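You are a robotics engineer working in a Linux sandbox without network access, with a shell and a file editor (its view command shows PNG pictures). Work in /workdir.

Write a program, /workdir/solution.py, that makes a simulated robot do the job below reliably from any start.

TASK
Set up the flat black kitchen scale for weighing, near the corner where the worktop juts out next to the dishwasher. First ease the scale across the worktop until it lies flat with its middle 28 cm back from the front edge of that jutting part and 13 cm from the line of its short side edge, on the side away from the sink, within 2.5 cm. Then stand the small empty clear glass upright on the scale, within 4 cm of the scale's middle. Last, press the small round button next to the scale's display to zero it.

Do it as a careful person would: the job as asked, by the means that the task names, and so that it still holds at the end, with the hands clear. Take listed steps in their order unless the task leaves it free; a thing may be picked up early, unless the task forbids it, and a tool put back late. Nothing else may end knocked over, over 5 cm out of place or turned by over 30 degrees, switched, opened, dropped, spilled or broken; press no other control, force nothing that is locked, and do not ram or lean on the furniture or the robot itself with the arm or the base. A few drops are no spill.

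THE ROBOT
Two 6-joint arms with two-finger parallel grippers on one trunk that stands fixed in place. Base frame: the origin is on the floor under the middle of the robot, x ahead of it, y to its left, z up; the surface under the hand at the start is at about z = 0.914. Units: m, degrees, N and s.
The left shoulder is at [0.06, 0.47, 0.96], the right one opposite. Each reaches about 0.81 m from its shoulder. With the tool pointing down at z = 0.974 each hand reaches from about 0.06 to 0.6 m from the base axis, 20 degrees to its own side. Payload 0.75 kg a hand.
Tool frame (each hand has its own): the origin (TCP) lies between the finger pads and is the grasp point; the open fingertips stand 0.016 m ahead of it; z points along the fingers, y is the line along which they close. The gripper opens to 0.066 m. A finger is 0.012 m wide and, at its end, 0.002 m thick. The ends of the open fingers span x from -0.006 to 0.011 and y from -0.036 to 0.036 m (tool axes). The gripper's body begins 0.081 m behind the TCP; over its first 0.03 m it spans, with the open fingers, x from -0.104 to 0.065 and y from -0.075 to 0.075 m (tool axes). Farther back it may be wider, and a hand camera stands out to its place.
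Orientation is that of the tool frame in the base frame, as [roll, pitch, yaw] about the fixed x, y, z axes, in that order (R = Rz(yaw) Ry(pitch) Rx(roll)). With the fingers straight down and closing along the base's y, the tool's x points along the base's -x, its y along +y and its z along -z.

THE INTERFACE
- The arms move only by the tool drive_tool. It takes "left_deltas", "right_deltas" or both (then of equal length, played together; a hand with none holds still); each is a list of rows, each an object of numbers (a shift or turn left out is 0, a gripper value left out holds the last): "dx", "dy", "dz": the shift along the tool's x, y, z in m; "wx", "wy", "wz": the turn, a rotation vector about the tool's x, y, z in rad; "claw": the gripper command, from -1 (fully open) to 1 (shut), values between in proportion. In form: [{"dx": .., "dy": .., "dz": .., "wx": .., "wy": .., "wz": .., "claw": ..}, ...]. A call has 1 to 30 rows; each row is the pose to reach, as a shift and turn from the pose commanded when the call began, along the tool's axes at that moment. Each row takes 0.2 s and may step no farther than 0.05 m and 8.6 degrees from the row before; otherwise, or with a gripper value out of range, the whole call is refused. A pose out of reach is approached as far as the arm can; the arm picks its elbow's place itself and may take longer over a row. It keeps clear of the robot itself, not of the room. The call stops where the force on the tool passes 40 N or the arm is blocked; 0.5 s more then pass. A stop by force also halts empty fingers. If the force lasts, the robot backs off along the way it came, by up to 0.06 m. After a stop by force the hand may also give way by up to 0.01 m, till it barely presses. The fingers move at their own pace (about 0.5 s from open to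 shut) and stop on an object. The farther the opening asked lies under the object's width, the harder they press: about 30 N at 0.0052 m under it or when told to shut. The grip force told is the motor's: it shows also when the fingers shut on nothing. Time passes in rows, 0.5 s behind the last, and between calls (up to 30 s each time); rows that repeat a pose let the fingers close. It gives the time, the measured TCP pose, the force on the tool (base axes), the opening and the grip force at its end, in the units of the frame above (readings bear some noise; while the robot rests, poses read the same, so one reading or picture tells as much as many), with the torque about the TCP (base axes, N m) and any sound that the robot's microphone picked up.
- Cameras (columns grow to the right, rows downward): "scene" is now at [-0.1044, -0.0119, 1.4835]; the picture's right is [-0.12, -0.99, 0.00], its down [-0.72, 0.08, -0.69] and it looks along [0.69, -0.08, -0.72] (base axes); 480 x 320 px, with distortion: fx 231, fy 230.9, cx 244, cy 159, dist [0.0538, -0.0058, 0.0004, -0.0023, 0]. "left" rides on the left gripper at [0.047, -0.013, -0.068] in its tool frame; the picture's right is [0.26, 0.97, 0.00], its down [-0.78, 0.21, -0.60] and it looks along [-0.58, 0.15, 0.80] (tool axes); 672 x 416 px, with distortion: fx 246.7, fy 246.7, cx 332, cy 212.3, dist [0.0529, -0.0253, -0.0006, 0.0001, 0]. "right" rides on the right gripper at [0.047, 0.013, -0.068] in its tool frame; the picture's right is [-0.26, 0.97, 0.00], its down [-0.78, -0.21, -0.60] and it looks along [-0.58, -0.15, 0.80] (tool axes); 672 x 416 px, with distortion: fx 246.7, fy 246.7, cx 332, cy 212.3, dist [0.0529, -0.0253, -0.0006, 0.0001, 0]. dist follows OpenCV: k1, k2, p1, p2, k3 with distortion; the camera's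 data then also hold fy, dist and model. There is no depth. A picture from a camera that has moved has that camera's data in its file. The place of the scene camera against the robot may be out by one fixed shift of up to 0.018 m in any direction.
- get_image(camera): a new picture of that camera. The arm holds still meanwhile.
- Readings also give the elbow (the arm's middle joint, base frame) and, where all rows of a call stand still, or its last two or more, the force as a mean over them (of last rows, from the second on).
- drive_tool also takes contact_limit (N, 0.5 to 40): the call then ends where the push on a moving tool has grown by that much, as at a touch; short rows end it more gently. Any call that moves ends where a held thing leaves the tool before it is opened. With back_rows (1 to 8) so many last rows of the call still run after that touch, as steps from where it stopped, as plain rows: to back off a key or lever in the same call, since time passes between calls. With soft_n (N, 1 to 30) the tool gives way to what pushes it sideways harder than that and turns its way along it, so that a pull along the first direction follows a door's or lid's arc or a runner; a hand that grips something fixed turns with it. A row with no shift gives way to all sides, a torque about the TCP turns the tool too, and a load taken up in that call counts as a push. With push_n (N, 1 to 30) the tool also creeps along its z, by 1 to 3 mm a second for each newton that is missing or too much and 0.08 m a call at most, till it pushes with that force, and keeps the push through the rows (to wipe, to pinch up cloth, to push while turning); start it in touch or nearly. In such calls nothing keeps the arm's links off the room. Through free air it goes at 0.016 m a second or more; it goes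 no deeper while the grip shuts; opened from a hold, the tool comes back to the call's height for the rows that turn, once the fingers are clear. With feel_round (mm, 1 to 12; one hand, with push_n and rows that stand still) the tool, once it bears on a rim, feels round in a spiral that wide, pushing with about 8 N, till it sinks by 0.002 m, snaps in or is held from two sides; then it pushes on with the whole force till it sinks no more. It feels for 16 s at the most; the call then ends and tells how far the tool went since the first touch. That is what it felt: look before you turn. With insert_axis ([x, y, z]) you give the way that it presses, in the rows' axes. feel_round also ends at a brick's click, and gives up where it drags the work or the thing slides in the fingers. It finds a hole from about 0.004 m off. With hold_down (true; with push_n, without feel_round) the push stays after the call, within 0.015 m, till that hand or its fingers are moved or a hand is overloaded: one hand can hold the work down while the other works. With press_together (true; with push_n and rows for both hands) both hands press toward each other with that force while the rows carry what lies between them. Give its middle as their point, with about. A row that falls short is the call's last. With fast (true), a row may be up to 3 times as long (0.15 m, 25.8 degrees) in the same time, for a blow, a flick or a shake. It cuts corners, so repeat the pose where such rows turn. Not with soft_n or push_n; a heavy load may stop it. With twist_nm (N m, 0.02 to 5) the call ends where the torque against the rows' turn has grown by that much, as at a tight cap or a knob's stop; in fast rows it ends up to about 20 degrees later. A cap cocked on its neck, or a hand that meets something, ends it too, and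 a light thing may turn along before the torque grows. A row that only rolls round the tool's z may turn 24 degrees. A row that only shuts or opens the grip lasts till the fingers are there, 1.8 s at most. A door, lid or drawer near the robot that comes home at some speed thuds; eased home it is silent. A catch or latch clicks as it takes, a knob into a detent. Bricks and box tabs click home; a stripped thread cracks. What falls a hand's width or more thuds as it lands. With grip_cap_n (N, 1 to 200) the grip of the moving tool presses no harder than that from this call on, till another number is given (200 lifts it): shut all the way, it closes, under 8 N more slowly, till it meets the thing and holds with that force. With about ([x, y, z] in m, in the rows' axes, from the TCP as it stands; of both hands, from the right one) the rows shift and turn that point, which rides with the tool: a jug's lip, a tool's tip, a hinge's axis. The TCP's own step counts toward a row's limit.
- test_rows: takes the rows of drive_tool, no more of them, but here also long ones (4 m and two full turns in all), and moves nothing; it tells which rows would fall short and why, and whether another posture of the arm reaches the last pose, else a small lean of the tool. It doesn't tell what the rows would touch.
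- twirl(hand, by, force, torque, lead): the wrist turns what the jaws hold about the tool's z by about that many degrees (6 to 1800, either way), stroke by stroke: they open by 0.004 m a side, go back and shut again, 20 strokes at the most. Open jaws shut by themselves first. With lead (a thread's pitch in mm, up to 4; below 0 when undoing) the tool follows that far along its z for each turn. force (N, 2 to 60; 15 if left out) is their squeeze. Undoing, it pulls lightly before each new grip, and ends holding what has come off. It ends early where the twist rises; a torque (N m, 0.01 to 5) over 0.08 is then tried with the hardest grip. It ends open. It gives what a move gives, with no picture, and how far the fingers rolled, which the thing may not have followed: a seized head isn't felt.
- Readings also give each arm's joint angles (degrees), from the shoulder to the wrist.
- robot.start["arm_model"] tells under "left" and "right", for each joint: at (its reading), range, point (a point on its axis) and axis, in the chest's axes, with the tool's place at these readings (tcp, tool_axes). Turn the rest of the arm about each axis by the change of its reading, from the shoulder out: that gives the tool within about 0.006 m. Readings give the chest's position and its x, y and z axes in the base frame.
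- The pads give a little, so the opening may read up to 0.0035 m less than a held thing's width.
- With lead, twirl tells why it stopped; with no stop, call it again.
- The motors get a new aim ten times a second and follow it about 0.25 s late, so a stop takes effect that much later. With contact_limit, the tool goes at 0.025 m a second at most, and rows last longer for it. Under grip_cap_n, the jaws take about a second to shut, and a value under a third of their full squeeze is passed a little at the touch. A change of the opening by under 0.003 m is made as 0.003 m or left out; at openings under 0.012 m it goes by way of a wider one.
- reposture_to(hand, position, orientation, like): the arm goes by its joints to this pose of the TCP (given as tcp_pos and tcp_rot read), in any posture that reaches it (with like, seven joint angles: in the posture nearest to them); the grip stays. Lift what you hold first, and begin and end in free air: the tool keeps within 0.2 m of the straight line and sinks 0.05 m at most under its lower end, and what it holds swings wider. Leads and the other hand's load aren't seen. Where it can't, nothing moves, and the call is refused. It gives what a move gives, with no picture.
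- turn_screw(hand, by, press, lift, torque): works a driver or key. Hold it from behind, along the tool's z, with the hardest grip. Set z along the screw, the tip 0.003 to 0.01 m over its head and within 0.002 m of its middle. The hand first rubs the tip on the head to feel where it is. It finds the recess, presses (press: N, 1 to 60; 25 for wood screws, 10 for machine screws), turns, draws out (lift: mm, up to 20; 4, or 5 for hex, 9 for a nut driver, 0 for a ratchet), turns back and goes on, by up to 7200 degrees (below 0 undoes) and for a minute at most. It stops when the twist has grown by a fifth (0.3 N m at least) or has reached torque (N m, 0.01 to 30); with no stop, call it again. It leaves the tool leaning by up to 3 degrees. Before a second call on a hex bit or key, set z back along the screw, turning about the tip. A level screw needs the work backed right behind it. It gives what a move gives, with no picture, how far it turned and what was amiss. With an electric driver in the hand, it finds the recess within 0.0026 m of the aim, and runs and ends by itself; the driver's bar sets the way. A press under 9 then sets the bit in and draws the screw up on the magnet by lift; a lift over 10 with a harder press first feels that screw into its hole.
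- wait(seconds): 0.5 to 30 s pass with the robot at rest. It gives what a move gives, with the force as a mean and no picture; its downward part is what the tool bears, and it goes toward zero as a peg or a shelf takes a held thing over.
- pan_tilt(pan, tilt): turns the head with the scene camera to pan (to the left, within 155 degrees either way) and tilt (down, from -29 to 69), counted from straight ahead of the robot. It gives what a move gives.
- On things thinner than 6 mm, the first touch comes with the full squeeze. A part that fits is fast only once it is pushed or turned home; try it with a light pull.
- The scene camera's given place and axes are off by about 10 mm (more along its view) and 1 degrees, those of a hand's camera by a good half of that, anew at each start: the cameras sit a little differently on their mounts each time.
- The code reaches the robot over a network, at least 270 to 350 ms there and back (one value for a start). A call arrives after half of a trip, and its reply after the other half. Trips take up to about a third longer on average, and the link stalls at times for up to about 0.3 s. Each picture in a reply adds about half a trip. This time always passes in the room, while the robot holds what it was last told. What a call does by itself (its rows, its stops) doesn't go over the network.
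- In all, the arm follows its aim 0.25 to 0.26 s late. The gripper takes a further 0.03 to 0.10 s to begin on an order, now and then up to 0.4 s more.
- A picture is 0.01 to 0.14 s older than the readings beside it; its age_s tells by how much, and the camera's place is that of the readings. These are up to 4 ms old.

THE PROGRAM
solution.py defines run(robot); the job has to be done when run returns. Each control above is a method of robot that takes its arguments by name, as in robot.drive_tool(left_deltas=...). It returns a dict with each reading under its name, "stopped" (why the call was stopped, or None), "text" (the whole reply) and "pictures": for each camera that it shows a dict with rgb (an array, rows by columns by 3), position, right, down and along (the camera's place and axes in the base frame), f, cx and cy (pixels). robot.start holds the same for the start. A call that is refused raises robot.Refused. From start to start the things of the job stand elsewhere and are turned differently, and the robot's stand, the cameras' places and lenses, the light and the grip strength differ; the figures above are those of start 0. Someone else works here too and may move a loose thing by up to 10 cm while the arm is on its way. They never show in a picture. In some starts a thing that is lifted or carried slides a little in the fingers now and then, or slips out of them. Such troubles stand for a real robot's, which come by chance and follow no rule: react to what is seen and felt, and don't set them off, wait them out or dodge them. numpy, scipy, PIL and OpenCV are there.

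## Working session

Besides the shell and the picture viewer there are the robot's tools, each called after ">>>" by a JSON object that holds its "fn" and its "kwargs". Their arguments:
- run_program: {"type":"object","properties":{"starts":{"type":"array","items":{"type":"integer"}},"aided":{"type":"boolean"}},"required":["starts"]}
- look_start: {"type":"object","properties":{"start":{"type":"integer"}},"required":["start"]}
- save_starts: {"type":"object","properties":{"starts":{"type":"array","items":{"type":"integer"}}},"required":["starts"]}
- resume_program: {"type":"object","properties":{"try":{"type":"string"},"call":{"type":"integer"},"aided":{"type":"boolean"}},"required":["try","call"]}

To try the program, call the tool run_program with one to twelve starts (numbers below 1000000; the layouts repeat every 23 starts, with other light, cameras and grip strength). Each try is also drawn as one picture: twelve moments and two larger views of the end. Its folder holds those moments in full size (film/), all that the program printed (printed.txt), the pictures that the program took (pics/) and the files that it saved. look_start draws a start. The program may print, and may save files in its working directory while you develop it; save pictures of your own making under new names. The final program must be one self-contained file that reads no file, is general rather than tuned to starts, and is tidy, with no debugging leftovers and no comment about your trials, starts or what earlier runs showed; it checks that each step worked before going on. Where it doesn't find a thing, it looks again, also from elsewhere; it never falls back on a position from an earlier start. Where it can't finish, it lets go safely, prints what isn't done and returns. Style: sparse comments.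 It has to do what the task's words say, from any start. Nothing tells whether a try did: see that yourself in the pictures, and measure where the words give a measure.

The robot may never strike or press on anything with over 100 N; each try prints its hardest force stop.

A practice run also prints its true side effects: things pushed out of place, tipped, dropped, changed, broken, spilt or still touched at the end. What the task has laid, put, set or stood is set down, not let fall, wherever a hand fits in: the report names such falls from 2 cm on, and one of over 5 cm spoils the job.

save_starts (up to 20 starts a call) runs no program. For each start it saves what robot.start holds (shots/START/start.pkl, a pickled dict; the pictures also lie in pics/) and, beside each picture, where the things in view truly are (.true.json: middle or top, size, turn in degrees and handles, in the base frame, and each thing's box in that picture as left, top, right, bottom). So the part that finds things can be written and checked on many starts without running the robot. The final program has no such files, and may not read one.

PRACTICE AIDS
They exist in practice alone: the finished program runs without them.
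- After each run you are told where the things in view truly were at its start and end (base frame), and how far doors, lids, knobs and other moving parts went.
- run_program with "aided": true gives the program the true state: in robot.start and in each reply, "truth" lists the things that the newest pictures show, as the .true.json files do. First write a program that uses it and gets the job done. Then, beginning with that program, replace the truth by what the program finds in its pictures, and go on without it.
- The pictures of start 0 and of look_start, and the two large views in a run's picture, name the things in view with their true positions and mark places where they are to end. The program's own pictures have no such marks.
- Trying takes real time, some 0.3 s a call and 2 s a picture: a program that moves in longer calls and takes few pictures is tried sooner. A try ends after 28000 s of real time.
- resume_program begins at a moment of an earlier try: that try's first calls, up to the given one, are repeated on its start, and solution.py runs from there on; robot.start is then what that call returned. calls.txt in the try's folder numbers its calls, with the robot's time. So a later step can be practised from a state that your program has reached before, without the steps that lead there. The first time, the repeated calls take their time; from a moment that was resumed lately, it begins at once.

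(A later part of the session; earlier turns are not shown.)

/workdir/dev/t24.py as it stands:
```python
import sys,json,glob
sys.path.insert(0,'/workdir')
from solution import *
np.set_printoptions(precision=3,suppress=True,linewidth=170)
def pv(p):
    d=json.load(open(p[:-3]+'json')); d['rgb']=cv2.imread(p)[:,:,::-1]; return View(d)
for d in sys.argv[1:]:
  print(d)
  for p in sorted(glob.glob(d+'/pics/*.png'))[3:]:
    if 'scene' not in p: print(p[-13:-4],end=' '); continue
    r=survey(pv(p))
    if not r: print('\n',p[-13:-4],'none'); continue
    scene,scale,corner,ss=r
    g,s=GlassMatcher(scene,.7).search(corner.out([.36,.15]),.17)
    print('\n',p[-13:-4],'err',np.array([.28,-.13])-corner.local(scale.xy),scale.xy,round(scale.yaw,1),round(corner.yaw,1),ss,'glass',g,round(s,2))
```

```bash
cd /workdir && for s in 312 315; do echo == $s; awk '{printf "%s:%s%s ", $1, $2, ($4=="get_image"?"G":($4=="reposture_to"?"R":""))}' runs/058_start$s/calls.txt; echo; python3 dev/t24.py runs/058_start$s; echo; done
```

```text
== 312
1:2.0R 2:4.1R 3:4.4G 4:6.3 5:6.7G 6:12.6 7:12.9G 8:22.4 9:24.0 10:24.3G 11:25.6 12:26.6 13:27.7 14:28.9 15:30.1 16:31.1 17:32.1 18:33.2 19:34.5 20:36.1 21:37.2 22:38.3 23:39.3 24:40.5 25:41.5 26:42.5 27:43.6 28:44.7 29:45.8 30:46.8 31:48.1 32:49.4 33:51.1 34:52.8 35:54.4 36:55.5 37:57.0 38:58.8 39:61.1 40:62.9R 41:63.3G 42:70.6 43:71.0G 44:74.2 45:75.9 46:77.1 47:79.2 48:80.4 49:81.5 50:82.5 51:83.6 52:84.7 53:85.8 54:86.8 55:88.1 56:89.2 57:90.2 58:91.2 59:92.2 60:95.6 61:95.9G 62:102.3 63:104.0 64:105.1 65:106.2 66:108.3 67:109.8 68:110.9 69:111.9 70:112.9 71:114.0 72:115.1 73:116.1 74:117.2 75:118.2 76:119.3 77:120.3 78:121.6 79:122.7 80:123.7 81:124.8 82:125.9 83:126.9 84:128.1 85:129.1 86:130.2 87:131.2 88:132.5 89:133.8 90:134.8 91:136.9 92:139.3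 93:140.4 94:141.8 95:144.3 96:146.2 97:149.1 98:151.0R 99:152.9 100:155.1 101:156.6R 102:156.9G 103:163.8 104:164.2G 105:171.0 106:171.3G 107:176.3 108:178.3 109:179.3 110:180.3 111:181.4 112:181.7G 113:184.5 114:185.7 115:186.0G 116:188.0 117:189.0 118:190.1 119:191.2 120:191.7G 121:193.7 122:194.7 123:195.1G 124:197.5 125:199.3 126:200.6 127:201.7 128:203.3 129:204.9 130:206.5 131:208.2 132:209.8 133:213.1 134:219.9 135:224.0 136:224.3G 137:225.6 138:226.6 139:227.8 140:228.8 141:229.8 142:230.9 143:231.9 144:233.0 145:234.0 146:235.1 147:236.1 148:238.3 149:241.0 150:247.8 151:251.5 152:257.8 153:259.7R 154:260.0G 155:264.7 156:265.1G 157:271.1 158:272.7 159:273.1G 160:274.8 161:275.8 162:276.9 163:277.3G 164:280.1 165:281.3 166:282.3 167:283.4 168:284.5 169:285.6 170:286.6 171:287.7 172:288.7 173:289.8 174:291.8 175:293.9 176:296.4 177:298.0R 178:298.4G 179:303.6 180:303.9G 181:310.8 182:312.5R 
runs/058_start312
003_right 
 006_scene err [ 0.076 -0.028] [ 0.45  -0.095] 0.3 0.4 True glass [0.537 0.165 0.957] 0.44
009_right 013_right 
 051_scene err [-0.007 -0.017] [ 0.533 -0.103] 2.4 0.2 True glass [0.526 0.165 0.971] 0.46
/054_left 076_right 
 125_scene err [-0.004 -0.014] [ 0.53  -0.103] 1.8 -0.2 True glass [0.54  0.173 0.961] 0.45
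/127_left /130_left /137_left /140_left /146_left /149_left 
 164_scene err [-0.005 -0.012] [ 0.53  -0.107] 1.7 0.1 True glass [0.612 0.337 0.979] 0.1

 184_scene err [-0.005 -0.013] [ 0.53  -0.105] 1.8 -0.0 True glass [0.611 0.338 0.979] 0.1
186_right 189_right 194_right 
 210_scene err [-0.004 -0.014] [ 0.529 -0.102] 1.9 -0.2 True glass [0.606 0.337 0.979] 0.09
212_right 
== 315
1:2.0R 2:3.9R 3:4.4G 4:6.4 5:6.7G 6:12.5 7:12.9G 8:22.6 9:24.3 10:25.5 11:26.9 12:27.3G 13:28.6 14:29.7 15:30.8 16:32.1 17:33.2 18:34.3 19:35.4 20:36.6 21:37.7 22:39.0 23:40.8 24:42.0 25:43.1 26:44.2 27:45.4 28:46.5 29:47.6 30:48.8 31:49.9 32:51.0 33:52.3 34:53.7 35:55.5 36:57.1 37:58.8 38:60.5 39:61.6 40:63.2 41:65.1 42:68.0 43:70.0R 44:70.4G 45:75.6 46:76.0G 47:83.6 48:85.4 49:86.5 50:86.9G 51:88.2 52:89.3 53:90.5 54:91.7 55:92.8 56:93.9 57:95.1 58:96.4 59:98.2 60:99.5 61:100.5 62:101.8 63:103.0 64:104.1 65:105.2 66:106.4 67:107.7 68:108.9 69:110.7 70:112.5 71:113.9 72:115.0 73:116.6 74:118.5 75:121.2 76:123.1R 77:123.5G 78:130.0 79:130.4G 80:139.0 81:139.4G 82:145.9 83:147.8 84:148.9 85:150.0 86:151.2 87:151.5G 88:154.8 89:156.1 90:156.5G 91:158.6 92:159.8 93:160.3G 94:162.5 95:163.6 96:163.9G 97:166.6 98:168.5 99:170.0 100:171.3 101:172.9 102:174.7 103:176.3 104:178.1 105:179.8 106:184.5 107:191.4 108:193.5 109:193.9G 110:195.2 111:196.4 112:197.5 113:198.6 114:199.8 115:200.8 116:202.0 117:203.3 118:204.4 119:205.6 120:208.0 121:209.5 122:216.4 123:220.9 124:226.7 125:228.6R 126:229.0G 127:233.7 128:234.1G 129:240.7 130:242.5 131:243.7 132:244.9 133:246.0 134:246.4G 135:248.0 136:249.1 137:250.3 138:251.4 139:251.9G 140:254.9 141:255.9 142:257.0 143:258.1 144:259.2 145:260.4 146:261.5 147:262.6 148:263.7 149:264.8 150:266.0 151:267.1 152:269.1 153:272.1 154:274.7 155:276.4R 156:276.8G 157:281.3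 158:281.7G 159:288.3 160:290.0R 
runs/058_start315
003_right 
 006_scene err [ 0.171 -0.035] [ 0.373 -0.067] 0.5 0.5 False glass [0.622 0.163 0.955] 0.37
009_right 015_right 
 054_scene err [ 0.066 -0.017] [ 0.477 -0.091] 0.7 0.1 True glass [0.624 0.17  0.955] 0.4
057_right 062_right 
 095_scene err [-0.    -0.001] [ 0.542 -0.109] 0.2 0.2 True glass [0.608 0.165 0.961] 0.4
/097_left /101_left /108_left /112_left /115_left /118_left 
 134_scene err [ 0.001 -0.001] [ 0.534 -0.111] 0.5 0.4 True glass [0.704 0.196 0.955] 0.13

 154_scene err [-0.001 -0.001] [ 0.544 -0.109] 0.1 0.2 True glass [0.733 0.197 0.947] 0.12
156_right 163_right 168_right 
 187_scene err [-0.001 -0.001] [ 0.543 -0.108] 0.1 0.1 True glass [0.779 0.335 0.979] 0.15
189_right 
```

```bash
cd /workdir && cat > dev/probe.py <<'E'
def run(robot):
    s = robot.start
    print(s.get("stopped"))
    print("\n".join(l for l in s["text"].split("\n") if not l.startswith(("chest", "head", "left_elbow", "right_elbow", "left_torque", "right_torque")))[:1200])
E
cp dev/probe.py solution.py
```

```text
(no output)
```

>>> {"fn": "resume_program", "kwargs": {"try": "058_start312", "call": 88}}

```text
start 312: the program ran to its end; ended at 133 s after 0 calls; force stops 1, the hardest at 40 N; side effects: scale is still touched; picture: runs/059_start312/film.png
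truly, at the start (base frame, m): kitchen scale middle [0.476, -0.092, 0.923], turned -90.0 degrees; near end of the bench top [0.705, -0.045, 0.914], turned -90.0 degrees; juice glass middle [0.564, 0.167, 0.952], turned 27.0 degrees; kitchen scale tare button middle [0.39, -0.147, 0.933], slid to -0.0 (shut 0.0, open 0.002); used coffee mug middle [0.59, -0.76, 0.961], turned -130.0 degrees; dishwasher start button middle [0.427, 0.182, 0.808], slid to -0.0 (shut 0.0, open 0.003); dishwasher quick button middle [0.427, 0.24, 0.808], slid to -0.0 (shut 0.0, open 0.003); teaspoon middle [0.56, -0.92, 0.921], turned -82.0 degrees; used cereal bowl middle [0.61, -0.6, 0.948], turned -90.0 degrees; dishwasher power button middle [0.427, 0.298, 0.808], slid to -0.0 (shut 0.0, open 0.003)
truly, at the end (base frame, m): kitchen scale middle [0.556, -0.108, 0.923], turned -89.0 degrees; near end of the bench top [0.705, -0.045, 0.914], turned -90.0 degrees; juice glass middle [0.564, 0.167, 0.952], turned 27.0 degrees; kitchen scale tare button middle [0.471, -0.165, 0.933], slid to -0.0 (shut 0.0, open 0.002); used dinner plate middle [0.665, -0.36, 0.926], turned -90.0 degrees; cutlery drawer middle [0.576, -0.29, 0.751], slid to 0.0 (shut 0.0, open 0.59); dishwasher start button middle [0.427, 0.182, 0.808], slid to -0.0 (shut 0.0, open 0.003); dishwasher quick button middle [0.427, 0.24, 0.808], slid to -0.0 (shut 0.0, open 0.003); spray bottle middle [0.778, 0.193, 1.053], turned -115.0 degrees; dishwasher power button middle [0.427, 0.298, 0.808], slid to -0.0 (shut 0.0, open 0.003); spray trigger middle [0.765, 0.165, 1.144], turned to -0.0 degrees (shut 0.0, open 22.0); dish brush middle [0.85, -0.365, 0.934], turned -88.0 degrees; utensil drawer middle [0.572, -0.29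, 0.564], slid to 0.0 (shut 0.0, open 0.59); used cereal bowl middle [0.61, -0.6, 0.948], turned -90.0 degrees; tumbler middle [0.76, -0.56, 0.96], turned -90.0 degrees; kitchen roll middle [0.95, -0.23, 1.029], turned -90.0 degrees
truly, parts that move: kitchen scale tare button slides from 0 (shut) to 2 (open) mm: -0 at the start, -0 to -0 on the way, -0 at the end; dishwasher start button slides from 0 (shut) to 3 (open) mm: -0 at the start, -0 to -0 on the way, -0 at the end; dishwasher quick button slides from 0 (shut) to 3 (open) mm: -0 at the start, -0 to -0 on the way, -0 at the end; dishwasher power button slides from 0 (shut) to 3 (open) mm: -0 at the start, -0 to -0 on the way, -0 at the end; cutlery drawer slides from 0 (shut) to 590 (open) mm: 0 at the start, 0 to 0 on the way, 0 at the end; utensil drawer slides from 0 (shut) to 590 (open) mm: 0 at the start, 0 to 0 on the way, 0 at the end; spray trigger turns from 0 (shut) to 22 (open) degrees: -0 at the start, -0 to -0 on the way, -0 at the end
stopped in row 1 (left hand): the force on the tool passed its limit at 40 N (the readings are from after the stop); the commanded pose is now the measured one
clock: 132.5
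left_tcp_pos: [0.5283, -0.0152, 0.9321]
left_tcp_rot: [178.4, 42.7, 130.3]
left_contact_force: [12.5, -11.5, 3.5]
left_gripper_width: 0.0
left_gripper_force: 0.2
left_joint angles: [45.7, 42.2, 0.0, 59.9, 2.0, 35.3, -4.7]
right_tcp_pos: [0.5356, -0.2076, 0.9289]
right_tcp_rot: [-178.2, 8.9, -131.4]
right_contact_force: [1.1, 1.0, 3.6]
right_gripper_width: 0.0
right_gripper_force: 24.0
right_joint angles: [28.4, 33.8, 0.0, 65.8, 1.5, 71.5, -20.4]
left joints allow a turn about the tool's z of: [170.0, -180.0]
right joints allow a turn about the tool's z of: [190.0, -150.0]
stops so far: 1, the hardest at 40 N
stopped in row 1 (left hand): the force on the tool passed its limit at 40 N (the readings are from after the stop); the commanded pose is now the measured one
```

>>> {"fn": "resume_program", "kwargs": {"try": "058_start315", "call": 108}}

```text
start 315: the program ran to its end; ended at 194 s after 0 calls; force stops 0; side effects: juice glass is still touched; juice glass does not stay where it was left; picture: runs/060_start315/film.png
truly, at the start (base frame, m): kitchen scale middle [0.38, -0.073, 0.923], turned -90.0 degrees; near end of the bench top [0.705, -0.045, 0.914], turned -90.0 degrees; juice glass middle [0.626, 0.155, 0.952], turned -81.0 degrees; kitchen scale tare button middle [0.294, -0.128, 0.933], slid to -0.0 (shut 0.0, open 0.002); dishwasher start button middle [0.427, 0.182, 0.808], slid to -0.0 (shut 0.0, open 0.003); dishwasher quick button middle [0.427, 0.24, 0.808], slid to -0.0 (shut 0.0, open 0.003); dishwasher power button middle [0.427, 0.298, 0.808], slid to -0.0 (shut 0.0, open 0.003)
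truly, at the end (base frame, m): kitchen scale middle [0.553, -0.12, 0.923], turned -90.0 degrees; near end of the bench top [0.705, -0.045, 0.914], turned -90.0 degrees; juice glass middle [0.555, -0.118, 0.994], turned -118.0 degrees; kitchen scale tare button middle [0.467, -0.175, 0.933], slid to -0.0 (shut 0.0, open 0.002); used dinner plate middle [0.665, -0.36, 0.926], turned -90.0 degrees; cutlery drawer middle [0.576, -0.29, 0.751], slid to 0.0 (shut 0.0, open 0.59); spray trigger middle [0.765, 0.165, 1.144], turned to -0.0 degrees (shut 0.0, open 22.0); dishwasher start button middle [0.427, 0.182, 0.808], slid to -0.0 (shut 0.0, open 0.003); spray bottle middle [0.778, 0.193, 1.053], turned -115.0 degrees; dish brush middle [0.85, -0.365, 0.934], turned -88.0 degrees; kitchen roll middle [0.95, -0.23, 1.029], turned -90.0 degrees; used cereal bowl middle [0.61, -0.6, 0.948], turned -90.0 degrees; dishwasher quick button middle [0.427, 0.24, 0.808], slid to -0.0 (shut 0.0, open 0.003)
truly, parts that move: kitchen scale tare button slides from 0 (shut) to 2 (open) mm: -0 at the start, -0 to -0 on the way, -0 at the end; dishwasher start button slides from 0 (shut) to 3 (open) mm: -0 at the start, -0 to -0 on the way, -0 at the end; dishwasher quick button slides from 0 (shut) to 3 (open) mm: -0 at the start, -0 to -0 on the way, -0 at the end; dishwasher power button slides from 0 (shut) to 3 (open) mm: -0 at the start, -0 to -0 on the way, -0 at the end; cutlery drawer slides from 0 (shut) to 590 (open) mm: 0 at the start, 0 to 0 on the way, 0 at the end; spray trigger turns from 0 (shut) to 22 (open) degrees: -0 at the start, -0 to -0 on the way, -0 at the end; utensil drawer slides from 0 (shut) to 590 (open) mm: 0 at the start, 0 to 0 on the way, 0 at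 the end
None
clock: 193.5
left_tcp_pos: [0.5546, -0.1229, 1.0026]
left_tcp_rot: [-179.8, 69.8, 133.1]
left_contact_force: [5.8, -7.2, 5.0]
left_gripper_width: 0.055
left_gripper_force: 32.6
left_joint angles: [51.2, 57.5, 0.0, 32.5, -10.8, 20.7, 11.6]
right_tcp_pos: [0.2999, -0.4402, 1.1662]
right_tcp_rot: [-179.9, -1.1, -173.0]
right_contact_force: [1.4, 0.4, 0.4]
right_gripper_width: 0.0659
right_gripper_force: 0.0
right_joint angles: [7.1, -18.1, 0.0, 88.2, -0.1, 111.0, 0.1]
left joints allow a turn about the tool's z of: [180.0, -160.0]
```

>>> {"fn": "resume_program", "kwargs": {"try": "058_start315", "call": 121}}

```text
start 315: the program ran to its end; ended at 210 s after 0 calls; force stops 1, the hardest at 40 N; side effects: none; picture: runs/061_start315/film.png
truly, at the start (base frame, m): kitchen scale middle [0.38, -0.073, 0.923], turned -90.0 degrees; near end of the bench top [0.705, -0.045, 0.914], turned -90.0 degrees; juice glass middle [0.626, 0.155, 0.952], turned -81.0 degrees; kitchen scale tare button middle [0.294, -0.128, 0.933], slid to -0.0 (shut 0.0, open 0.002); dishwasher start button middle [0.427, 0.182, 0.808], slid to -0.0 (shut 0.0, open 0.003); dishwasher quick button middle [0.427, 0.24, 0.808], slid to -0.0 (shut 0.0, open 0.003); dishwasher power button middle [0.427, 0.298, 0.808], slid to -0.0 (shut 0.0, open 0.003)
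truly, at the end (base frame, m): kitchen scale middle [0.553, -0.12, 0.923], turned -90.0 degrees; near end of the bench top [0.705, -0.045, 0.914], turned -90.0 degrees; juice glass middle [0.557, -0.116, 0.97], turned -118.0 degrees; used dinner plate middle [0.665, -0.36, 0.926], turned -90.0 degrees; cutlery drawer middle [0.576, -0.29, 0.751], slid to 0.0 (shut 0.0, open 0.59); dishwasher start button middle [0.427, 0.182, 0.808], slid to -0.0 (shut 0.0, open 0.003); spray trigger middle [0.765, 0.165, 1.144], turned to -0.0 degrees (shut 0.0, open 22.0); spray bottle middle [0.778, 0.193, 1.053], turned -115.0 degrees; dish brush middle [0.85, -0.365, 0.934], turned -88.0 degrees; kitchen roll middle [0.95, -0.23, 1.029], turned -90.0 degrees; used cereal bowl middle [0.61, -0.6, 0.948], turned -90.0 degrees; dishwasher quick button middle [0.427, 0.24, 0.808], slid to -0.0 (shut 0.0, open 0.003)
truly, parts that move: kitchen scale tare button slides from 0 (shut) to 2 (open) mm: -0 at the start, -0 to -0 on the way, -0 at the end; dishwasher start button slides from 0 (shut) to 3 (open) mm: -0 at the start, -0 to -0 on the way, -0 at the end; dishwasher quick button slides from 0 (shut) to 3 (open) mm: -0 at the start, -0 to -0 on the way, -0 at the end; dishwasher power button slides from 0 (shut) to 3 (open) mm: -0 at the start, -0 to -0 on the way, -0 at the end; cutlery drawer slides from 0 (shut) to 590 (open) mm: 0 at the start, 0 to 0 on the way, 0 at the end; spray trigger turns from 0 (shut) to 22 (open) degrees: -0 at the start, -0 to -0 on the way, -0 at the end
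stopped in row 3 (left hand): the force on the tool passed its limit at 40 N (the readings are from after the stop); the commanded pose is now the measured one
clock: 209.5
left_tcp_pos: [0.5547, -0.1185, 0.9794]
left_tcp_rot: [178.9, 68.3, 131.9]
left_contact_force: [0.5, 0.4, 1.1]
left_gripper_width: 0.0659
left_gripper_force: 0.1
left_joint angles: [50.9, 57.1, 0.0, 36.7, -11.8, 18.4, 12.2]
right_tcp_pos: [0.2997, -0.4403, 1.1664]
right_tcp_rot: [-179.9, -1.0, -173.0]
right_contact_force: [2.3, -0.1, 3.3]
right_gripper_width: 0.0659
right_gripper_force: 0.0
right_joint angles: [7.1, -18.2, 0.0, 88.2, -0.1, 111.0, 0.1]
left joints allow a turn about the tool's z of: [190.0, -160.0]
stops so far: 1, the hardest at 40 N
stopped in row 3 (left hand): the force on the tool passed its limit at 40 N (the readings are from after the stop); the commanded pose is now the measured one
```

```bash
cd /workdir && cp final_v2.py solution.py && cat fin/*.py | cmp - solution.py && echo same
```

```text
same
```

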